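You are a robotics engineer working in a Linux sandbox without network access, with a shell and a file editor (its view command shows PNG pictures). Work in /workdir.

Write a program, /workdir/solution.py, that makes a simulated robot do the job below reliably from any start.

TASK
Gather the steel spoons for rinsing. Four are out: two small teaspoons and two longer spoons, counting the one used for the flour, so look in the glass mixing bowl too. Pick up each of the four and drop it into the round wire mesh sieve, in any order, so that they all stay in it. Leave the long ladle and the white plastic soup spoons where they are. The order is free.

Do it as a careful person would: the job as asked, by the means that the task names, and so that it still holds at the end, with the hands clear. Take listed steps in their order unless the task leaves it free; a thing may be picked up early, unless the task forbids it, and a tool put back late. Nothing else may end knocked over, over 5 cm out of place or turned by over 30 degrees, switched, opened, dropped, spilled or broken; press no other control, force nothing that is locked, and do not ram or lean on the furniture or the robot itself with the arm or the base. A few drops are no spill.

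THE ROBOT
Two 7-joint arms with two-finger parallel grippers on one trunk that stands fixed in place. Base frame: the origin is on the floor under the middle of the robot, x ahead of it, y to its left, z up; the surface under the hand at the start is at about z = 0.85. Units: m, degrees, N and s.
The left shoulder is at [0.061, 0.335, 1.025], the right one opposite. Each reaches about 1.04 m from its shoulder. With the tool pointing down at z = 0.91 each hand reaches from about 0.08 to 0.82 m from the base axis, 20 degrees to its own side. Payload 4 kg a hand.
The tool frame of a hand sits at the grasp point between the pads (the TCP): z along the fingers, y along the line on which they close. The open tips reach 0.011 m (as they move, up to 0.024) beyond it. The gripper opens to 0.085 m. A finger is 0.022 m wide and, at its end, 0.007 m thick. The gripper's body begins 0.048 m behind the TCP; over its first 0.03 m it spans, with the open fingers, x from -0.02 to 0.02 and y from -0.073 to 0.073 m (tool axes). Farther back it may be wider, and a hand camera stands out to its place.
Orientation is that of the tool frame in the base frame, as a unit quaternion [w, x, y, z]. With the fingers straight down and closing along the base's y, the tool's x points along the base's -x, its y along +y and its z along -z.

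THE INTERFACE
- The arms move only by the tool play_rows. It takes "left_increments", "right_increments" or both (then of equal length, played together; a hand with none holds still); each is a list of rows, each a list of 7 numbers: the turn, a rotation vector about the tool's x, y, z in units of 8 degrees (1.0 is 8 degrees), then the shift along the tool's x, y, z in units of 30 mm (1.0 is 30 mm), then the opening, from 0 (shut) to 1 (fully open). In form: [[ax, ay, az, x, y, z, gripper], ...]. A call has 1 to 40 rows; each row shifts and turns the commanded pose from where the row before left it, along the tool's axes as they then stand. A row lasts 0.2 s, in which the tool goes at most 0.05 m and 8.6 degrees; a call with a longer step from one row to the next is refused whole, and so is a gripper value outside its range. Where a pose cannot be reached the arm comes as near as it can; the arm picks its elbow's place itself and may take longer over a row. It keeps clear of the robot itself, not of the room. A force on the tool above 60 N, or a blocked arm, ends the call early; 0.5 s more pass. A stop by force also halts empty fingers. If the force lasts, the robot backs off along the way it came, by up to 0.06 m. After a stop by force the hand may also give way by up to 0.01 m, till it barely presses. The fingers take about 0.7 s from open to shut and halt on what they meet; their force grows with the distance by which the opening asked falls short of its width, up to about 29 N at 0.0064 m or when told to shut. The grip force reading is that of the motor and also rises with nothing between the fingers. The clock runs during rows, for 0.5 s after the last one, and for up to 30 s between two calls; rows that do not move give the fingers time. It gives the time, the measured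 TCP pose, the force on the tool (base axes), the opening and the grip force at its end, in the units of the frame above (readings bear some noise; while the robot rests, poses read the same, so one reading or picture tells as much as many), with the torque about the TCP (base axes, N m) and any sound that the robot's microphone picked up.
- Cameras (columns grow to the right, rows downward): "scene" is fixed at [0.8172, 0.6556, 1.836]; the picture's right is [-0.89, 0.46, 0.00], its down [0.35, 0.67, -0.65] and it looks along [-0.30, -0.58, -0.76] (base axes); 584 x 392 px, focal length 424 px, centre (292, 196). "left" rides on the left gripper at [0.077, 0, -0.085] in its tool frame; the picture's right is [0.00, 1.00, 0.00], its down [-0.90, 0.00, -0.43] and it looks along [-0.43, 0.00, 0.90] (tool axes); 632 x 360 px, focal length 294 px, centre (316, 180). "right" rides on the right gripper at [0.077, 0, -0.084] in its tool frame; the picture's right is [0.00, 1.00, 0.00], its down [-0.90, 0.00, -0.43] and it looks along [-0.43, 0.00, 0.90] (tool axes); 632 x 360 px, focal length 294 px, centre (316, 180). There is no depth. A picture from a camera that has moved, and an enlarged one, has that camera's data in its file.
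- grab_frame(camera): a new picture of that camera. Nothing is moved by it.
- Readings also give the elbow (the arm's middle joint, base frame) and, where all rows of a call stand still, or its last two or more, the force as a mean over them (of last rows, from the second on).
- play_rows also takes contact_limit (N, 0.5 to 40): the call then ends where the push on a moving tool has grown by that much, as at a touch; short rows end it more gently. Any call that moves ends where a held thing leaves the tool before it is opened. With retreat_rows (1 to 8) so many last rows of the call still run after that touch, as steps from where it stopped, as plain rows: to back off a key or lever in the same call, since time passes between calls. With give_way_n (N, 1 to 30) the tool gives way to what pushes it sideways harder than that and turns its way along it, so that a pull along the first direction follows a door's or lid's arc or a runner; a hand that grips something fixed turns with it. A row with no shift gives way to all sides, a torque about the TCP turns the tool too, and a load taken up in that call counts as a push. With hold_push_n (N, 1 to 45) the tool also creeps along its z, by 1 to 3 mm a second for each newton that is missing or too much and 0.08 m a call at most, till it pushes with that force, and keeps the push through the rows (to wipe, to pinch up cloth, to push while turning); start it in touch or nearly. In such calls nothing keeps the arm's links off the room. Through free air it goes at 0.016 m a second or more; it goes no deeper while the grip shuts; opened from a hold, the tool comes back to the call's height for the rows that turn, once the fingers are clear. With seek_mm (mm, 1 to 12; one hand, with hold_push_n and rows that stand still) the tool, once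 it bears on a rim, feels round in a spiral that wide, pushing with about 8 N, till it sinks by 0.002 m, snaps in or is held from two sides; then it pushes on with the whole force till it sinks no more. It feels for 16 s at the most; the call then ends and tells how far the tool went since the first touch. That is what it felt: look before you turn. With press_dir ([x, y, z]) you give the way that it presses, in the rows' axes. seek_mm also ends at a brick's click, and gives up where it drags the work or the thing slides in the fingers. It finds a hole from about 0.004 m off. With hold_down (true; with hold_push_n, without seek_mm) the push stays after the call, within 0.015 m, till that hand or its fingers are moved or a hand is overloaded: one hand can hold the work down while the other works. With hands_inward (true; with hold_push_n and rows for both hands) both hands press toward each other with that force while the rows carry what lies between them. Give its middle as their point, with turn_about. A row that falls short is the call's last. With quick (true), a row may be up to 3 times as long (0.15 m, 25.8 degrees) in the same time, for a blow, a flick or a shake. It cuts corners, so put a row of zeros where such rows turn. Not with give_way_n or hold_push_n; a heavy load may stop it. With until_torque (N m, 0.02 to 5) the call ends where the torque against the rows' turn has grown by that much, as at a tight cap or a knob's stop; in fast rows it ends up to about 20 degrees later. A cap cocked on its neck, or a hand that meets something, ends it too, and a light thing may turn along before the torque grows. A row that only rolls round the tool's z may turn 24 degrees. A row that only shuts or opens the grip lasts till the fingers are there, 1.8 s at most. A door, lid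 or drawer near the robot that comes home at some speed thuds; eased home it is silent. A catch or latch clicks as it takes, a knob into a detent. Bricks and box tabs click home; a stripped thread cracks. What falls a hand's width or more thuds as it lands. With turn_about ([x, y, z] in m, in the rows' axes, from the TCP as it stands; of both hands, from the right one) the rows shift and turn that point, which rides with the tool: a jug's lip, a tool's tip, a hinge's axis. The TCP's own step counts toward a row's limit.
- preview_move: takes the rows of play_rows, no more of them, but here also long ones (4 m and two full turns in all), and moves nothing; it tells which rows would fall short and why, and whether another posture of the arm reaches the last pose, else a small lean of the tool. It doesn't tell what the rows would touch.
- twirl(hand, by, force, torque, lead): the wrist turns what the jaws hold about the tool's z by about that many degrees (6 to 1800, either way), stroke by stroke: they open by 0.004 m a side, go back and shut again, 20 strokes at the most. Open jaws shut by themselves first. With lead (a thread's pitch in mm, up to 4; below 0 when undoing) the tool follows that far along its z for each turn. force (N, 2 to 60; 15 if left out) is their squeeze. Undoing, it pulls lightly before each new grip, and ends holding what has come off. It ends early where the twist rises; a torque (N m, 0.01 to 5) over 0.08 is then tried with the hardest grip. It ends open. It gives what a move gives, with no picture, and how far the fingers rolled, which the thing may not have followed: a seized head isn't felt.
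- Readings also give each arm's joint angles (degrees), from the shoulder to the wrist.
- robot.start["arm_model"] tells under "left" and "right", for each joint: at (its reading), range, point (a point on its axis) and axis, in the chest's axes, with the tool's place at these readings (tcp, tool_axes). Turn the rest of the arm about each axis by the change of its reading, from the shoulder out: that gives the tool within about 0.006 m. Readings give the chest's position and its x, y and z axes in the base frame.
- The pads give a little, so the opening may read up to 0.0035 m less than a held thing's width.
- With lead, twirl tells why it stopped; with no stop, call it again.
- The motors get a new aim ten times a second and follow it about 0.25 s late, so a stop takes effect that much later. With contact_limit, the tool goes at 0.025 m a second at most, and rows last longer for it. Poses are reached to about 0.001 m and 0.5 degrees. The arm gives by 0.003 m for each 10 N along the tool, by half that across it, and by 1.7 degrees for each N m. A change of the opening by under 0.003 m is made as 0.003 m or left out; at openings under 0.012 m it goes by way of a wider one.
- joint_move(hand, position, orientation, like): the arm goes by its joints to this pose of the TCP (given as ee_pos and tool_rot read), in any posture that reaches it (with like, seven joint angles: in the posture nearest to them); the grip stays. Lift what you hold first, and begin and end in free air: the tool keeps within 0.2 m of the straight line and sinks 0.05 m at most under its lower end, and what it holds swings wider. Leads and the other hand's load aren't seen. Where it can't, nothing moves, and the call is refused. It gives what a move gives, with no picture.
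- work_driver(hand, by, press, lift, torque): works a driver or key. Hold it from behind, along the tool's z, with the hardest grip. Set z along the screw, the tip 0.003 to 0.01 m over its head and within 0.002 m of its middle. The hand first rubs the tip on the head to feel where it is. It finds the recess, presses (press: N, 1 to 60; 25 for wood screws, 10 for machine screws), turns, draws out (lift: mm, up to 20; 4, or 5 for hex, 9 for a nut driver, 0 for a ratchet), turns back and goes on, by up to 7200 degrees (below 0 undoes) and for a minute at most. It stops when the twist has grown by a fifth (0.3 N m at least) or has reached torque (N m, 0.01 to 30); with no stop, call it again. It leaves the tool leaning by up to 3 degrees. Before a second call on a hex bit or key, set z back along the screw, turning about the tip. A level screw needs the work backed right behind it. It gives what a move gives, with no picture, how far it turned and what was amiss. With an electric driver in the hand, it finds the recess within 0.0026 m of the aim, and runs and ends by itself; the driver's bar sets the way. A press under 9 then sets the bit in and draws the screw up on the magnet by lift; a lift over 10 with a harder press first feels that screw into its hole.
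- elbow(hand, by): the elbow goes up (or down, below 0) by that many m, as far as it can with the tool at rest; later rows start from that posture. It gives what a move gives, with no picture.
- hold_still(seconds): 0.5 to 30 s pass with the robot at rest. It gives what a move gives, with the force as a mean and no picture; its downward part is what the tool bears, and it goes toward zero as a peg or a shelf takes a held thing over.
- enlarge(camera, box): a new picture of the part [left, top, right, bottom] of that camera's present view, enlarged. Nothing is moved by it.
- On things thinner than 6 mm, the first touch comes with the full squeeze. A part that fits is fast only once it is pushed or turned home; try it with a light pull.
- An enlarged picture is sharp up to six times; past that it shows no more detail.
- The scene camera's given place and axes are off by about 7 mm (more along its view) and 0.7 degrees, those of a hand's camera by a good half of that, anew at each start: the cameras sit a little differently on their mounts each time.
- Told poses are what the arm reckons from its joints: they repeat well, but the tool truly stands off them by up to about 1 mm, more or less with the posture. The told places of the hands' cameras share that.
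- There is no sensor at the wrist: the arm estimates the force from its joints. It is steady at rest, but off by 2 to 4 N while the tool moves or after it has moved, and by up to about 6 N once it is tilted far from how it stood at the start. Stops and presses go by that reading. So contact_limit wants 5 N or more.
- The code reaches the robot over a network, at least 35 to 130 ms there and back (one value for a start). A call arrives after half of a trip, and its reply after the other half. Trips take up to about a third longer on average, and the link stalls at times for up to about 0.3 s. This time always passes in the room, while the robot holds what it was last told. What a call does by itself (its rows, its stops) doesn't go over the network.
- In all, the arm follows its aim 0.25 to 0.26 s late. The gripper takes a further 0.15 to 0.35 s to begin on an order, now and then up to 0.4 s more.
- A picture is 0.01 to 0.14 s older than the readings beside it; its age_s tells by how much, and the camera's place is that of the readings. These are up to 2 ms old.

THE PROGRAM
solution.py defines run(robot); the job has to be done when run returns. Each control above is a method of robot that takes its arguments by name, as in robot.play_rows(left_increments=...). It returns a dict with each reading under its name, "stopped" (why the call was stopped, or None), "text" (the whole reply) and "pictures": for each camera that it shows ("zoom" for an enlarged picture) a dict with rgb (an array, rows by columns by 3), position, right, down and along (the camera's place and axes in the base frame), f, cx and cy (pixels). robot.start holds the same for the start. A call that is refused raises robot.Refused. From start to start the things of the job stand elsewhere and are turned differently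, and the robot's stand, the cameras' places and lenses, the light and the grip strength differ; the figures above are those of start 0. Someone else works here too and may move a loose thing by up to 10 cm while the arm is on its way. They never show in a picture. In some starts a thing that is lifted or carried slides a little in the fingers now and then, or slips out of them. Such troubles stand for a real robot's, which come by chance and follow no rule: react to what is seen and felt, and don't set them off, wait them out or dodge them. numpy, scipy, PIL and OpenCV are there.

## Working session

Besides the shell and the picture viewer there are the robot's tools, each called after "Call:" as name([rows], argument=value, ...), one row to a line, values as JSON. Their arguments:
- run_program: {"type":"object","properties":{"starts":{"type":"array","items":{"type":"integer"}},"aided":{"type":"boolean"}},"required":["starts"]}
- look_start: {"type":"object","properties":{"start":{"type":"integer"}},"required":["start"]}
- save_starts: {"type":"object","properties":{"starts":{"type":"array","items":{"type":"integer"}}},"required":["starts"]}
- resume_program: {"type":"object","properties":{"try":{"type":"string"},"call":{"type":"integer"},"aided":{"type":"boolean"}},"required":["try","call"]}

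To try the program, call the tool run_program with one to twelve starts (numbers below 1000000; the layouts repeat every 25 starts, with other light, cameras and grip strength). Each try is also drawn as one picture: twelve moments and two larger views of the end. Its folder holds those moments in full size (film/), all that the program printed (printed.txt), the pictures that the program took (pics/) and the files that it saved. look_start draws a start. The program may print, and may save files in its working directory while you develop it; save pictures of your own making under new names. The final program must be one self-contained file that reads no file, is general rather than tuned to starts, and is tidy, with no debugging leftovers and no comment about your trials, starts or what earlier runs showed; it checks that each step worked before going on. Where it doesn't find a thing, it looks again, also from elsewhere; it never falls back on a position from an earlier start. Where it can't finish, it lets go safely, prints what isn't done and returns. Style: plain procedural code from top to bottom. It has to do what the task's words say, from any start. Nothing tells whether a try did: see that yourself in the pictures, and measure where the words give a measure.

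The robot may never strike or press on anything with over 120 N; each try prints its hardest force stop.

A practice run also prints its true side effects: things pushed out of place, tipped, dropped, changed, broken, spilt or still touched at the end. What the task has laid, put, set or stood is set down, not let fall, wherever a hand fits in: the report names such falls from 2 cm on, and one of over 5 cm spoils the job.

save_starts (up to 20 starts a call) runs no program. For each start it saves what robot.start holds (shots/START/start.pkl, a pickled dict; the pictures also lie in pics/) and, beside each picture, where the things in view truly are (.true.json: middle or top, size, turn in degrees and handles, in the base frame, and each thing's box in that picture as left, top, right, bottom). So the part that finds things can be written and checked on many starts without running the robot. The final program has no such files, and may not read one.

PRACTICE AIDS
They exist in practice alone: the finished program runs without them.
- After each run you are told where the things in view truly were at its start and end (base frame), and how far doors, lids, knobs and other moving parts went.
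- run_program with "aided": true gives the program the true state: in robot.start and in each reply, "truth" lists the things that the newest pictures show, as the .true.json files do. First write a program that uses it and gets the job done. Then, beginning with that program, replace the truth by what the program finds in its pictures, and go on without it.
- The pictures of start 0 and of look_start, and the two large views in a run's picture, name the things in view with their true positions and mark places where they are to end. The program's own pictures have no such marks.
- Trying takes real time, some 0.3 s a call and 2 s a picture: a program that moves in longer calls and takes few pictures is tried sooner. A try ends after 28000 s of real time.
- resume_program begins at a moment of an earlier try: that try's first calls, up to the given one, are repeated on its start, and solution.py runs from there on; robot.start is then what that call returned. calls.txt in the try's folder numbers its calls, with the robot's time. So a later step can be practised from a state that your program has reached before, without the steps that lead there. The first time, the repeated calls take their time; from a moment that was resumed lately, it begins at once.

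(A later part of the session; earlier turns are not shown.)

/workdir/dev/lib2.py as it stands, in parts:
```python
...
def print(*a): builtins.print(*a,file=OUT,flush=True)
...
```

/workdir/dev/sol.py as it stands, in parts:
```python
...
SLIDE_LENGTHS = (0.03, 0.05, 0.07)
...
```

```bash
cd /workdir; sed -n 380,760p dev/sol.py
```

```text
def fit_in_hand(view, model, held, gap):
    """The held spoon's pose in the tool's upright axes: as it was, unless the view shows it has slid.

    A narrow gap between the fingers means that it has rolled onto its side, where it hardly shows.
    """
    if gap < 0.0045:
        return held
    edge, out = model["whole"]
    free = placed(edge, held)[:, 0] > 0.014
    edge, out = edge[free], out[free]

    def score(poses):
        rim, inside, outside = (placed(edge + offset * out, poses) for offset in (-0.0002, -0.0008, 0.0007))
        bright = np.fmax(contrast(view, rim, outside), contrast(view, inside, outside))
        batter = np.tanh((sample(view, "yellow", outside) - sample(view, "yellow", inside)) / 0.15)
        marks = np.maximum(bright, batter)
        return np.nansum(marks, -1) / np.maximum(np.isfinite(marks).sum(-1), 0.7 * len(edge))

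    same = search(score, held, [0.002, 0.0015, 0.002, 2, 2], first=600, rounds=6)
    slid = search(score, same, [0.01, 0.001, 0.006, 2, 40], first=4000)
    return slid if score(slid) > max(0.35, 1.45 * score(same)) else held


# ---------------------------------------------------------------- finding the sieve

def sieve_edges(view, poses, near, slack=0.0):
    """Marks along the rim's outer edge and along the wires; NaN where out of sight."""
    gap = max(0.001, 1.2 * pixel_size(view, near)) + slack
    layer = "peak" if slack else "light"
    inside, outside, beyond = (placed(RING * (RIM_RADIUS + offset), poses) for offset in (-gap, gap, gap + 0.004))
    rim = contrast(view, inside, outside, layer)
    if not slack:
        rim = np.minimum(rim, -contrast(view, beyond, inside, "peak"))
    wires = [contrast(view, placed(WIRES, poses), placed(WIRES + side * (gap + 0.002) * WIRE_SIDES, poses), layer)
             for side in (1, -1)]
    return rim, np.minimum(*wires)


def fit_sieve(views, guess, spread, slack=0.0, first=1200):
    near = np.atleast_2d(guess)[0]
    return search(lambda poses: sum(np.nan_to_num(marks).mean(-1) for view in views
                                    for marks in sieve_edges(view, poses, near, slack)), guess, spread, first, 7)


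def sieve_match(views, poses):
    """How well what can be seen of the rim and of the wires matches, given a pose for each view."""
    rim, wires = map(np.concatenate, zip(*[sieve_edges(view, pose, pose) for view, pose in zip(views, poses)]))
    return np.nansum(rim) / max(12, np.isfinite(rim).sum()), np.nansum(wires) / max(10, np.isfinite(wires).sum())


def find_sieve(views):
    """A bright ring round a grainy inside, with a wire handle; None if there is none."""
    cells = counter_grid(0.008, RIM_HEIGHT).reshape(-1, 1, 3)
    ring, marks, seen = RING[::3], 0, 0
    for view in views:
        rim = contrast(view, cells + 0.078 * ring, cells + 0.104 * ring, "peak")
        mesh = np.minimum(sample(view, "grain", cells + 0.06 * ring) / 0.04, 1)
        marks = marks + np.nan_to_num(rim).mean(1) + np.nan_to_num(mesh - 0.5).mean(1)
        seen = seen + np.isfinite(rim).mean(1)
    marks = marks / np.maximum(seen, 1)
    for _ in range(5):
        middle = cells[marks.argmax(), 0]
        marks[apart(cells[:, 0], middle) < 0.05] = -np.inf
        fits = []
        for pitch in RIM_PITCHES:
            guesses = [[*middle, yaw, pitch] for yaw in range(0, 360, 10)]
            rough = fit_sieve(views, guesses, [0.025, 0.025, 0, 5, 0], slack=0.004, first=5000)
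            fits.append(fit_sieve(views, rough, [0.008, 0.008, 0.004, 4, 5]))
        pose = max(fits, key=lambda fit: sum(sieve_match(views, [fit] * len(views))))
        rim, wires = sieve_match(views, [fit_sieve([view], pose, [0.006, 0.006, 0, 2, 0], first=500) for view in views])
        if rim > 0.2 and wires > 0.25 and rim + wires > 0.65:
            return pose
    return None


# ---------------------------------------------------------------- moving

def measured(job, hand):
    w, x, y, z = job["reading"][hand + "_tool_rot"]
    return np.array(job["reading"][hand + "_ee_pos"]), Rotation.from_quat([x, y, z, w]).as_matrix()


def finger_gap(job, hand):
    return job["reading"][hand + "_gripper_width"]


def holding(job, hand):
    return job["opening"][hand] == 0 and finger_gap(job, hand) > 0.001


def tool(yaw, tilt=0, roll=0):
    """Fingers down with the camera toward yaw; a tilt points them toward the camera's side."""
    return turn(yaw * UP) @ turn([0, -tilt, 0]) @ turn([roll, 0, 0]) @ FLIP


def yaw_and_lean(rot):
    axis = np.cross(-UP, rot[:, 2])
    lean = axis / max(np.linalg.norm(axis), 1e-9) * np.degrees(np.arccos(np.clip(-rot[2, 2], -1, 1)))
    return azimuth((turn(-lean) @ rot)[:, 0]), lean


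def wrist(hand, position, rot):
    """The wrist's place as seen from the shoulder."""
    return position - HAND_LENGTH * rot[:, 2] - SHOULDER[hand]


def posture(hand, position, rot):
    """Joint angles near those that reach the pose with the elbow straight up."""
    arm = wrist(hand, position, rot)
    span, way = np.linalg.norm(arm), azimuth(arm)
    shoulder, elbow = np.degrees(np.arccos(np.clip(
        [(UPPER_ARM ** 2 + span ** 2 - FOREARM ** 2) / (2 * UPPER_ARM * span),
         (span ** 2 - UPPER_ARM ** 2 - FOREARM ** 2) / (2 * UPPER_ARM * FOREARM)], -1, 1)))
    lift = np.degrees(np.arccos(arm[2] / span)) - shoulder
    bend = 180 - lift - elbow - np.degrees(np.arcsin(rot[:, 2] @ heading(way)))
    twist = np.clip(-SIDE[hand] * wrap(yaw_and_lean(rot)[0] - way), -174, 174)
    return [float(angle) for angle in (-SIDE[hand] * way, lift, 0, elbow, 0, bend, twist)]


def within_reach(hand, position, rot):
    """Lean the tool just so far that the wrist is not too near the shoulder, too far from it or too much bent."""
    axis = np.cross(rot[:, 2], position - SHOULDER[hand])
    for _ in range(120):
        span = np.linalg.norm(wrist(hand, position, rot))
        if 0.262 <= span <= 0.712 and posture(hand, position, rot)[5] < 113:
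            break
        rot = turn(axis / np.linalg.norm(axis) * (0.5 if span > 0.262 else -0.5)) @ rot
    return rot


def rows_to(job, hand, position, rot):
    """A straight way to the pose, turning in the sense that keeps the last joint in its range."""
    start, start_rot = job["aim"][hand]
    (yaw, lean), (end_yaw, end_lean) = yaw_and_lean(start_rot), yaw_and_lean(rot)
    swing = wrap(azimuth(wrist(hand, position, rot)) - azimuth(wrist(hand, start, start_rot)))
    spin = wrap(end_yaw - yaw)
    if abs(spin) > 20 and abs(job["reading"][hand + "_joint angles"][6] - SIDE[hand] * (spin - swing)) > 190:
        spin -= 360 * np.sign(spin)
    count = int(max(1, np.ceil(np.linalg.norm(position - start) / 0.04),
                    np.ceil((abs(spin) + np.linalg.norm(end_lean - lean)) / 8)))
    rows, now = [], start_rot
    for share in np.arange(1, count + 1) / count:
        then = turn(lean + (end_lean - lean) * share) @ tool(yaw + spin * share)
        twist = Rotation.from_matrix(now.T @ then).as_rotvec(degrees=True) / 8
        shift = now.T @ (position - start) / count / 0.03
        rows.append([*twist.tolist(), *shift.tolist(), job["opening"][hand]])
        now = then
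    return rows


def arrived(job, hand, position, rot):
    here, here_rot = measured(job, hand)
    there = (not job["reading"]["stopped"] and np.linalg.norm(here - position) < 0.005
             and Rotation.from_matrix(here_rot.T @ rot).magnitude() < np.radians(2.5))
    job["aim"][hand] = (position, rot) if there else (here, here_rot)
    return there


def move(job, hand, position, rot, **limits):
    """Go straight to a pose, if all of the way is in reach. True if the tool got there."""
    rot = within_reach(hand, position, rot)
    rows = rows_to(job, hand, position, rot)
    for first in range(0, len(rows), 40):
        part = {hand + "_increments": rows[first:first + 40]}
        try:
            if "short" in job["robot"].preview_move(**part)["text"]:
                return False if first == 0 else arrived(job, hand, position, rot)
            job["reading"] = job["robot"].play_rows(**part, **limits)
        except job["robot"].Refused:
            break
        if job["reading"]["stopped"]:
            break
    return arrived(job, hand, position, rot)


def set_fingers(job, hand, opening):
    if opening != job["opening"][hand]:
        job["opening"][hand] = opening
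        job["reading"] = job["robot"].play_rows(**{hand + "_increments": [[0, 0, 0, 0, 0, 0, opening]]})


def rise(job, hand, height=TRAVEL_HEIGHT):
    """Go straight up; if that fails, try again while turning the tool upright."""
    for share in (1, 0.5, 0):
        position, rot = job["aim"][hand]
        yaw, lean = yaw_and_lean(rot)
        if position[2] > height - 0.005 or move(job, hand, np.array([*position[:2], height]),
                                                turn(share * lean) @ tool(yaw)):
            return True
    return False


def travel(job, hand, position, rot):
    """Go up and then by the joints to a pose well above the counter. True if the tool got there."""
    if not rise(job, hand):
        return False
    rot = within_reach(hand, position, rot)
    x, y, z, w = Rotation.from_matrix(rot).as_quat().tolist()
    try:
        job["reading"] = job["robot"].joint_move(hand=hand, position=position.tolist(), orientation=[w, x, y, z],
                                                 like=posture(hand, position, rot))
    except job["robot"].Refused:
        return move(job, hand, position, rot)
    return arrived(job, hand, position, rot)


def park(job, hand):
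    place = np.array([0.25, 0.75 * SIDE[hand], 1.15])
    if apart(job["aim"][hand][0], place) > 0.02:
        travel(job, hand, place, tool(60 * SIDE[hand]))


def look(job, hand):
    picture = job["robot"].grab_frame(camera=hand)["pictures"][hand]
    return make_view(picture, *measured(job, hand), job["mount"][hand], finger_gap(job, hand))


def look_from(job, hand, position, rot):
    """Get the other arm out of the way, go to the pose and take a picture."""
    park(job, "left" if hand == "right" else "right")
    travel(job, hand, position, rot)
    if not holding(job, hand) and job["aim"][hand][0][2] > CARRY_HEIGHT:
        set_fingers(job, hand, 1.0)
    return look(job, hand)


def clearance(position, rot, points):
    """How near the gripper at this pose comes to the points."""
    seen = (points - position) @ rot
    x, y, z = seen.T
    gaps = np.max([abs(x) - np.interp(z, HULL[:, 0], HULL[:, 1]), abs(y) - np.interp(z, HULL[:, 0], HULL[:, 2]),
                   z - FINGER_TIP], 0)
    return np.min([gaps] + [(abs(seen - middle) - half).max(1) for middle, half in FITTINGS], initial=1.0)


def hand_for(place):
    return "left" if place[1] > -0.06 else "right"


# ---------------------------------------------------------------- looking round

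def look_under_rim(job, hand, place, skew=0):
    """Take a picture of a place beside the sieve from farther out, so that the rim does not hide it."""
    way, offset = azimuth(place[:3] - SHOULDER[hand]), 0.11 * heading(azimuth(place[:3] - job["sieve"][:3]) + skew)
    rot = tool(way, 18 - np.degrees(np.arctan2(offset @ heading(way), 0.35)))
    return look_from(job, hand, np.array([*(place[:3] + offset - rot @ CAMERA_MOUNT)[:2], TRAVEL_HEIGHT]), rot)


def survey(job, shift):
    """Take pictures of all the counter and from round the sieve. True if it and the mixing bowl are found."""
    views = [look_from(job, hand, np.array([x + shift[0], y + shift[1], COUNTER + 0.35]), tool(0, tilt))
             for hand, x, y, tilt in SURVEY]
    sieve, bowl = find_sieve(views), find_mixing_bowl(views)
    job["bowl"] = job["bowl"] if bowl is None else bowl
    if sieve is None or job["bowl"] is None:
        return False
    job["sieve"] = sieve
    job["views"] = views + [look_under_rim(job, hand, sieve[:3] + 0.1 * heading(way)) for hand, way in ROUND_SIEVE]
    return True


def outside_sieve(job, spoons, least):
    """The good sightings, but none in the sieve or past the mixing bowl, where the wall and the stove are."""
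    return distinct([s for s in spoons if s["mark"] > least and apart(s["pose"], job["sieve"]) > 0.07
                     and s["pose"][0] < job["bowl"][0] - 0.1 and s["pose"][1] > job["bowl"][1] - 0.3])


def look_over(job, pose, attempt):
    """Look closely at where a spoon was seen; the lying spoon nearest to that place, or None."""
    hand, side = hand_for(pose), (-1) ** (job["round"] + attempt)
    if apart(pose, job["sieve"]) < 0.15:
        view = look_under_rim(job, hand, pose, 15 * side)
    else:
        place = pose[:3] + 0.02 * heading(pose[3]) + 0.04 * side * heading(pose[3] + 90)
        view = look_from(job, hand, np.array([*place[:2], TRAVEL_HEIGHT]), tool(pose[3], 10))
    if apart(pose, job["sieve"]) < 0.22 and follow_sieve(job, view) <= 0.36:
        refind_sieve(job, hand)
    found = [s for s in outside_sieve(job, spot_lying(view), 0.64) if apart(s["pose"], pose) < 0.13]
    return min(found, key=lambda s: apart(s["pose"], pose) - 0.3 * s["mark"], default=None)


def look_in_bowl(job, bowl, attempt):
    """Look at the mixing bowl from two sides; the spoon that stands in it, or None."""
    hand = hand_for(bowl)
    way = azimuth(bowl - SHOULDER[hand])
    views = []
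    for side in (1, -1):
        place = bowl - (0.16 + 0.02 * attempt) * heading(way) + 0.08 * side * heading(way + 90)
        views.append(look_from(job, hand, np.array([*place[:2], COUNTER + 0.29]), tool(way, 32)))
    nearer = find_mixing_bowl(views)
    job["bowl"] = bowl if nearer is None else nearer
    spoon = spot_standing(views, job["bowl"])
    return spoon if spoon["mark"] > 0.5 else None


def follow_sieve(job, view):
    """Correct the sieve's pose from a close view. Gives how well the rim matches there."""
    pose = fit_sieve([view], job["sieve"], [0.008, 0.008, 0, 3, 0])
    mark = sieve_match([view], [pose])[0]
    if mark > 0.36:
        job["sieve"] = pose
    return mark


def refind_sieve(job, hand):
    """Look for the sieve from high above and round the place where it last stood."""
    way, views = azimuth(job["sieve"][:3] - SHOULDER[hand]), []
    for ahead, aside in ((-0.02, 0.1), (-0.02, -0.1), (0.06, 0), (-0.09, 0)):
        place = job["sieve"][:3] + ahead * heading(way) + aside * heading(way + 90)
        views.append(look_from(job, hand, np.array([*place[:2], COUNTER + 0.35]), tool(way, 10)))
        pose = find_sieve(views) if len(views) > 1 else None
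        if pose is not None:
            job["sieve"] = pose
            return True
    return False


# ---------------------------------------------------------------- picking up

def handle_point(spoon, shift):
    spine = spoon["model"]["spine"]
    return placed(np.array([[shift, 0, np.interp(shift, spine[:, 0], spine[:, 2])]]), spoon["pose"])[0]


def grip_pose(hand, spoon, shift, tilt, roll):
    """The tool's pose with the finger tips just past the handle, but clear of the counter."""
    model, pose, point = spoon["model"], spoon["pose"], handle_point(spoon, shift)
    rot = within_reach(hand, point + 0.014 * UP, tool(pose[3] + 180 * model["standing"], tilt, roll))
    lowest = point[2] + 0.01 * rot[2, 2] - 0.011 * abs(rot[2, 0]) - 0.018 * abs(rot[2, 1])
    short = max(0.0, COUNTER + 0.0015 - lowest) / -rot[2, 2]
    return point - (FINGER_TIP - 0.01 + short) * rot[:, 2], rot


def bite(spoon, shift, rot):
    """How far the higher of the finger tips can get down beside the handle."""
    return handle_point(spoon, shift)[2] - COUNTER - 0.018 * abs(rot[2, 1])


def grip_lack(job, hand, spoon, grip):
    """By how much a grip comes too near the sieve or falls short of the least bite that holds at all."""
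    position, rot = grip_pose(hand, spoon, *grip)
    return (max(0.0, 0.008 - clearance(position, rot, placed(SIEVE_BODY, job["sieve"])))
            + max(0.0, 0.0045 - bite(spoon, grip[0], rot)))


def choose_grip(job, hand, spoon, attempt):
    """Where along the handle to grip and how to lean: as upright as the things beside it allow."""
    if spoon["model"]["standing"]:
        return 0.0, 17, 0
    low, high = (points[apart(points, spoon["pose"]) < 0.12] for points in (spoon["low"], spoon["high"]))

    def cost(grip):
        shift, tilt, roll = grip
        position, rot = grip_pose(hand, spoon, *grip)
        near = [400 * max(0.0, 0.006 - clearance(position, rot, points)) for points in (low, high)]
        awkward = abs(shift - (0.0, -0.01, 0.01)[attempt]) / 0.02 + abs(tilt + 2) / 20 + abs(roll) / 6
        return 1000 * grip_lack(job, hand, spoon, grip) + near[0] + min(near[1], 1.5) + awkward

    return min(itertools.product((0.0, -0.01, -0.02, 0.01, 0.02), range(-25, 26, 5), range(-20, 21, 5)), key=cost)


def hand_crowding(job, spoon, position, rot, step):
    """A cost for what is in the gripper's way when it goes from the pose by the step."""
    way = position + np.outer(np.linspace(0, 1, 5), step)
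    sieve, low, high = (max(0.0, 0.008 - min(clearance(place, rot, points) for place in way))
                        for points in (placed(SIEVE_BODY, job["sieve"]), spoon["low"], spoon["high"]))
    return 1000 * sieve + 700 * low + min(400 * high, 6)


def spoon_crowding(job, spoon, step):
    """A cost for what the spoon would brush if it slid by the step, and for how cramped it would then lie."""
    outline = placed(spoon["model"]["whole"][0][::3], spoon["pose"])[:, None]
    passing = min(apart(outline + share * step, spoon["low"]).min(initial=1.0) for share in (0.25, 0.5, 0.75, 1))
    away = apart(outline + step, placed(SIEVE_BODY, job["sieve"])).min()
    lacking = [0.014 - passing, 0.015 - away, 0.06 - away, 0.1 - away,
               0.02 - apart(outline + step, spoon["high"]).min(initial=1.0),
               min(0.0, WELL_INSIDE - 0.07 - outline[..., 0].min()) - step[0]]
    return np.clip(lacking, 0, None) @ [1000, 300, 40, 30, 100, 300] + 15 * np.linalg.norm(step)


def sweep_pose(hand, spoon, shift, way, tilt, on_top):
```

```bash
cd /workdir; sed -n 760,1080p dev/sol.py
```

```text
def sweep_pose(hand, spoon, shift, way, tilt, on_top):
    """The tool's pose with the finger tips down behind the spoon or on it, leaning the way that they will go."""
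    edge, middle = spoon["model"]["whole"][0], handle_point(spoon, shift)
    near = placed(edge[abs(edge[:, 0] - shift) < 0.02], spoon["pose"])
    behind = ((middle - near) @ heading(way) + (near[:, 2] - COUNTER) * np.tan(np.radians(tilt))).max() + 0.003
    point = np.array([*(middle + (0.014 if on_top else -behind) * heading(way))[:2], COUNTER + 0.0015])
    rot = within_reach(hand, point, tool(way + 180, tilt))
    return point - rot @ [-0.011, 0, FINGER_TIP] + 0.018 * abs(rot[2, 1]) * UP, rot


def choose_sweep(job, hand, spoon, attempt):
    """Where along a spoon to sweep it aside, which way, how to lean, whether from on top, and how far to go.

    From on top it is only dragged by friction, which is less sure but needs no room behind it.
    """
    tip, end = spoon["model"]["spine"][[0, -1], 0]
    across, along = (spoon["pose"][3] + np.array(ways) for ways in ([65, 90, 115, -65, -90, -115], [0, 30, -30]))
    paths = {(way, length): spoon_crowding(job, spoon, length * heading(way))
             for way in [*across, *along] for length in SLIDE_LENGTHS}

    def cost(sweep):
        shift, way, tilt, on_top, length = sweep
        position, rot = sweep_pose(hand, spoon, shift, way, tilt, on_top)
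        twisted = abs(posture(hand, position, rot)[6]) > 160
        return (paths[way, length] + hand_crowding(job, spoon, position, rot, length * heading(way)) + tilt / 30
                + 5 * twisted + 6 * on_top + abs(shift - (0.35, 0.0, 0.7)[attempt] * tip) / 0.03)

    shifts = np.linspace(tip + 0.02, end - 0.02, 9)
    return min(itertools.chain(itertools.product(shifts, across, (0, 15, 30, 45, 55), [False], SLIDE_LENGTHS),
                               itertools.product([*shifts, end - 0.005], [*across, *along], [0], [True], SLIDE_LENGTHS)),
               key=cost)


def sweep_out(job, hand, spoon, attempt):
    """Sweep a spoon that lies too near the sieve for a grip away from it, with the finger tips."""
    shift, way, tilt, on_top, length = choose_sweep(job, hand, spoon, attempt)
    position, rot = sweep_pose(hand, spoon, shift, way, tilt, on_top)
    if not travel(job, hand, np.array([*(position - 0.12 * rot[:, 2])[:2], TRAVEL_HEIGHT]), rot):
        return
    set_fingers(job, hand, 0.0 if on_top else 0.27)
    if not all(move(job, hand, position - distance * rot[:, 2], rot) for distance in (0.12, 0.06)):
        return
    position, rot = sweep_pose(hand, refit(spoon, look(job, hand)) or spoon, shift, way, tilt, on_top)
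    move(job, hand, position, rot, contact_limit=8)
    if np.linalg.norm(measured(job, hand)[0] - position) < (0.018 if on_top else 0.004):
        limits = dict(hold_push_n=6) if on_top else dict(contact_limit=8)
        move(job, hand, job["aim"][hand][0] + length * heading(way), rot, **limits)


def slide_clear(job, hand, spoon, cramped, strayed):
    """Draw the gripped spoon along the counter if the hand is cramped, or if it has strayed under something."""
    position, rot = job["aim"][hand]
    outline = placed(spoon["model"]["whole"][0], spoon["pose"])[:, None]
    under_sieve = apart(outline, placed(SIEVE_BODY, job["sieve"])).min() < 0.008
    under_other = strayed and apart(outline, spoon["high"]).min(initial=1.0) < 0.016
    if (cramped or under_sieve or under_other) and position[2] < COUNTER + 0.035:
        steps = [length * heading(way) for length in SLIDE_LENGTHS for way in range(0, 360, 15)]
        costs = [spoon_crowding(job, spoon, step) + hand_crowding(job, spoon, position, rot, step) for step in steps]
        move(job, hand, position + steps[np.argmin(costs)] + 0.003 * UP, rot, contact_limit=8)


def refit(spoon, view):
    """Refine a spoon with a nearer view; None if it does not show there any more."""
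    model = spoon["model"]
    both = fit_spoon(spoon["views"] + [view], model, spoon["pose"], [0.005, 0.005, 0.008, 3, 5])
    pose, flat = both["pose"], COUNTER + model["height"]
    if abs(pose[2] - flat) < 0.007 and abs(pose[4]) < 7:
        pose = np.array([*pose[:2], flat, pose[3], 0])
    last = fit_spoon([view], model, pose, [0.004, 0.004, 0, 2, 0], first=600)
    return dict(last, views=both["views"]) if last["mark"] > 0.36 else None


def ladle_like(view, spoon):
    """Whether a poorly matching spoon seems to be only a piece of some longer handle."""
    return not spoon["model"]["standing"] and spoon["mark"] < min(0.85, runs_on(view, spoon))


def pick_up(job, hand, spoon, grip):
    """Close in on the spoon, looking again on the way, and grip it. Gives its pose in the hand, or None."""
    position, rot = grip_pose(hand, spoon, *grip)
    here, here_rot = job["aim"][hand]
    if apart(here, position) > 0.08 or abs(wrap(azimuth(rot[:, 0]) - azimuth(here_rot[:, 0]))) > 40:
        if not travel(job, hand, np.array([*position[:2], max(TRAVEL_HEIGHT, position[2] + 0.15)]), rot):
            return None
    set_fingers(job, hand, 0.45 if spoon["model"]["standing"] else 0.27)
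    for distance in (0.1, 0.03):
        if not move(job, hand, position - distance * rot[:, 2], rot):
            return None
        view = look(job, hand)
        spoon = refit(spoon, view)
        if spoon is None or (distance > 0.05 and ladle_like(view, spoon)):
            return None
        position, rot = grip_pose(hand, spoon, *grip)
    move(job, hand, position, rot, contact_limit=8)
    if np.linalg.norm(measured(job, hand)[0] - position) > 0.004:
        return None
    set_fingers(job, hand, 0.0)
    edge = spoon["model"]["whole"][0]
    if not 0.001 < finger_gap(job, hand) < np.ptp(edge[abs(edge[:, 0] - grip[0]) < 0.01, 1]) + 0.0045:
        set_fingers(job, hand, 0.3)
        return None
    origin, ahead = (placed(np.array([[0, 0, 0], [1, 0, 0]]), spoon["pose"]) - position) @ rot @ FLIP
    ahead = ahead - origin
    return np.array([origin[0], 0, origin[2], 180 * (ahead[0] < 0), np.degrees(np.arctan2(ahead[2], abs(ahead[0])))])


def tip_off(job, hand, model, held):
    """Turn the spoon over above the middle of the mixing bowl, so that its flour stays there, and back."""
    tip = FLIP @ placed(model["spine"][:1], held)[0]
    way = azimuth(job["bowl"] - SHOULDER[hand])
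    yaw, lean = yaw_and_lean(job["aim"][hand][1])
    spin = np.copysign(165, wrap(yaw - way)) - wrap(yaw - way)
    sway = yaw_and_lean(tool(way, 50))[1] - lean
    for share in (0, 0.25, 0.5, 0.75, 1, 0.75, 0.5, 0.25, 0):
        rot = turn(lean + sway * share) @ tool(yaw + spin * share)
        if not move(job, hand, job["bowl"] + 0.05 * UP - rot @ tip, rot) and not holding(job, hand):
            break


def held_spine(model, held, position, rot):
    return placed(model["spine"], held) @ FLIP @ rot.T + position


def step_inward(job, hand, spoon, held):
    """A step in from the counter's front edge, unless something is in the way."""
    position, rot = job["aim"][hand]
    step = np.array([np.clip(WELL_INSIDE - position[0], 0, 0.06), 0, 0])
    sieve, spine = placed(SIEVE_BODY, job["sieve"]), held_spine(spoon["model"], held, position, rot)[:, None]
    low = spoon["low"][spoon["low"][:, 2] > spine[..., 2].min() - 0.03]
    gaps = np.array([[clearance(position + share * step, rot, sieve), apart(spine + share * step, sieve).min() - 0.02,
                      apart(spine + share * step, low).min(initial=1.0)] for share in np.linspace(0, 1, 4)])
    return step * (gaps.min(0) >= np.minimum(gaps[0], 0.015)).all()


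def lift(job, hand, spoon, held):
    """Lift till all of the spoon is above the things on the counter. Gives its pose in the hand, or None."""
    model, (position, rot) = spoon["model"], job["aim"][hand]
    if not move(job, hand, position - 0.02 * rot[:, 2] + 0.035 * UP + step_inward(job, hand, spoon, held), rot):
        return None
    for stage in range(3):
        view = from_hand(job, hand, look(job, hand))
        held = fit_in_hand(view, model, held, finger_gap(job, hand))
        if model["standing"] and stage == 0 and flour_load(view, model, held) > 0.3:
            tip_off(job, hand, model, held)
        position, rot = job["aim"][hand]
        if model["standing"]:
            rot = tool(yaw_and_lean(rot)[0], 25)
        needed = CARRY_HEIGHT - held_spine(model, held, position, rot)[:, 2].min()
        if needed < 0.01 or not holding(job, hand):
            break
        if not move(job, hand, position + needed * UP + step_inward(job, hand, spoon, held), rot):
            return None
    return held if holding(job, hand) else None


# ---------------------------------------------------------------- dropping in

def over_rim(job, points):
    """How high above the rim those of the points lie that are not well inside it."""
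    centre = job["sieve"][:3]
    local = (points - centre) @ (placed(np.eye(3), job["sieve"]) - centre).T
    return local[apart(local, [0, 0]) > RIM_RADIUS - 0.012, 2].min(initial=1.0)


def drop_pose(job, hand, model, held, yaw):
    """The tool's pose with the spoon sloping into the sieve, its tip past the middle.

    Where other handles keep it from sliding down the far side, it is held flatter and farther in.
    """
    tip, way = placed(model["spine"][:1], held)[0], yaw + held[3] + 180
    blocked = any(abs(wrap(way - handle)) < 75 for handle in job["handles"])
    slope, past, depth = (20, 0.055, 0.01) if blocked else (35, 0.03, 0.038)
    droop = np.degrees(np.arctan2(held[2] - tip[2], abs(held[0] - tip[0])))
    rot = tool(yaw, np.clip(droop - slope if model["standing"] else slope - droop, 0, 40))
    target = job["sieve"][:3] + past * heading(way) - depth * UP
    rot = within_reach(hand, target - rot @ FLIP @ tip, rot)
    position = target - rot @ FLIP @ tip
    sieve = placed(SIEVE_BODY, job["sieve"])
    for _ in range(8):
        if clearance(position, rot, sieve) < 0.004 or over_rim(job, held_spine(model, held, position, rot)) < 0.012:
            position = position + 0.005 * UP
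    return position, rot


def choose_drop(job, hand, model, held):
    """A direction that is easy for the arm and away from the other handles, most of all the sieve's own."""
    way = azimuth(job["sieve"][:3] - SHOULDER[hand])

    def cost(offset):
        position, rot = drop_pose(job, hand, model, held, way + offset)
        room = min([abs(wrap(way + offset + held[3] - handle)) for handle in job["handles"]] + [45])
        cramped = max(0.0, 0.14 - np.linalg.norm(wrist(hand, position, rot)[:2]))
        tipping = max(0.0, 80 - abs(wrap(way + offset + held[3] - job["sieve"][3])))
        return abs(offset) / 60 - room / 20 + tipping / 20 + 30 * cramped + 5 * abs(rot[2, 1])

    return way + min(range(-90, 91, 15), key=cost)


def lower_into_sieve(job, hand, model, held):
    """Bring the spoon down into the sieve, checking at each stage where the sieve and the spoon are."""
    yaw = choose_drop(job, hand, model, held)
    for above, back in ((0.115, 0.04), (0.065, 0.01), (0.0, 0.0)):
        position, rot = drop_pose(job, hand, model, held, yaw)
        position = position + above * UP - back * heading(yaw + held[3])
        there = move(job, hand, position, rot)
        if not there and above > 0.1 and holding(job, hand):
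            there = travel(job, hand, position + 0.045 * UP, rot) and move(job, hand, position, rot)
        if not there or not holding(job, hand):
            return False
        view = look(job, hand)
        if follow_sieve(job, view) < 0.25:
            return False
        if above:
            held[:] = fit_in_hand(from_hand(job, hand, view), model, held, finger_gap(job, hand))
    job["handles"].append(yaw + held[3])
    return True


def drop_in(job, hand, model, held):
    """Let the spoon go inside the sieve, finding the sieve anew if it has been moved."""
    for _ in range(3):
        if lower_into_sieve(job, hand, model, held):
            set_fingers(job, hand, 0.35)
            return finger_gap(job, hand) > 0.025 and rise(job, hand, TRAVEL_HEIGHT + 0.03)
        if not holding(job, hand) or not rise(job, hand, TRAVEL_HEIGHT + 0.06) or not refind_sieve(job, hand):
            break
    return False


def put_back(job, hand, position, rot):
    """Set a spoon that cannot be delivered down where it was taken from."""
    if travel(job, hand, position + 0.2 * UP, rot) and move(job, hand, position + 0.06 * UP, rot):
        move(job, hand, position + 0.001 * UP, rot, contact_limit=8)
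    set_fingers(job, hand, 0.35)


def fetch(job, hand, spoon, attempt):
    """Take one spoon to the sieve. True if it was let go in there.

    A spoon that cannot be gripped where it lies, or only by the very tips of the fingers, is
    moved to where there is more room and left for the next attempt.
    """
    model, held, done = spoon["model"], None, False
    spoon["low"], spoon["high"] = things_near(job["views"] + spoon["views"], spoon, job["sieve"])
    grip = choose_grip(job, hand, spoon, attempt)
    if grip_lack(job, hand, spoon, grip) > (0.0 if attempt else 0.002):
        sweep_out(job, hand, spoon, attempt)
    else:
        held = pick_up(job, hand, spoon, grip)
    if held is not None:
        shallow = attempt < 2 and bite(spoon, grip[0], job["aim"][hand][1]) < 0.0065
        slide_clear(job, hand, spoon, shallow, strayed=attempt + job["round"] > 0)
        if shallow:
            set_fingers(job, hand, 0.27)
            held = None
    if held is None:
        position, rot = job["aim"][hand]
        move(job, hand, position - 0.04 * rot[:, 2], rot)
    else:
        taken_at = job["aim"][hand]
        held = lift(job, hand, spoon, held)
        done = held is not None and drop_in(job, hand, model, held)
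        if holding(job, hand):
            put_back(job, hand, *taken_at)
    rise(job, hand)
    job["dropped"] += done
    return done


# ---------------------------------------------------------------- the job

def begin(robot):
    job = dict(robot=robot, reading=robot.start, aim={}, opening={}, mount={}, views=[], sieve=None, bowl=None,
               handles=[], dropped=0, round=0)
    for hand in SIDE:
        job["aim"][hand] = measured(job, hand)
        job["opening"][hand] = 1.0
        job["mount"][hand] = camera_mount(robot.start["pictures"][hand], *measured(job, hand))
    return job


def work_on(job, look_closely, place):
    """Fetch the spoon at a place, in up to three attempts. True if a spoon was seen there."""
    for attempt in range(3):
        spoon = look_closely(job, place, attempt)
        if spoon is None:
            return attempt > 0
        if fetch(job, hand_for(place), spoon, attempt):
            break
    return True


def run(robot):
    job = begin(robot)
    doubt, clear = 0, False
    for job["round"], shift in enumerate(SURVEY_SHIFTS):
        if not survey(job, shift):
            continue
        sightings = [spoon for view in job["views"] for spoon in spot_lying(view)]
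        sightings = outside_sieve(job, sightings, 0.55 if doubt else 0.7)[:6]
        sightings.sort(key=lambda s: (s["mark"] < 0.7, s["model"]["name"] != "teaspoon"))
        seen = [work_on(job, look_over, spoon["pose"]) for spoon in sightings]
        seen.append(work_on(job, look_in_bowl, job["bowl"]))
        clear = not any(seen) and all(spoon["mark"] < 0.8 for spoon in sightings)
        doubt += clear
        if clear and (job["dropped"] >= SPOON_COUNT or doubt == 3):
            break
    for hand in SIDE:
        rise(job, hand)
    if job["sieve"] is None:
        print("Not done: the sieve or the mixing bowl was not found.")
    elif not clear:
        print("Not done: a steel spoon may still be outside the sieve.")
    elif job["dropped"] < SPOON_COUNT:
        print(f"Perhaps not done: {job['dropped']} of the {SPOON_COUNT} spoons were put in, and no other was found.")
    else:
        print("All four spoons were dropped into the sieve, and none is left outside it.")
```

```bash
cd /workdir; python3 - <<'E'
p='dev/sol.py'
s=open(p).read()
old='''    return min(itertools.chain(itertools.product(shifts, across, (0, 15, 30, 45, 55), [False], SLIDE_LENGTHS),
                               itertools.product([*shifts, end - 0.005], [*across, *along], [0], [True], SLIDE_LENGTHS)),
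               key=cost)
'''
new='''    pushes = itertools.product(shifts, across, (0, 15, 30, 45, 55), [False], SLIDE_LENGTHS)
    drags = itertools.product([*shifts, end - 0.005], [*across, *along], [0], [True], SLIDE_LENGTHS)
    return min([*pushes, *drags], key=cost)
'''
assert old in s
open(p,'w').write(s.replace(old,new))
E
cp dev/sol.py dev/sol_v10.py; cp dev/sol.py solution.py; awk 'length>120' solution.py | wc -l; python3 -c "import solution; print('ok')"
```

```text
0
ok
```

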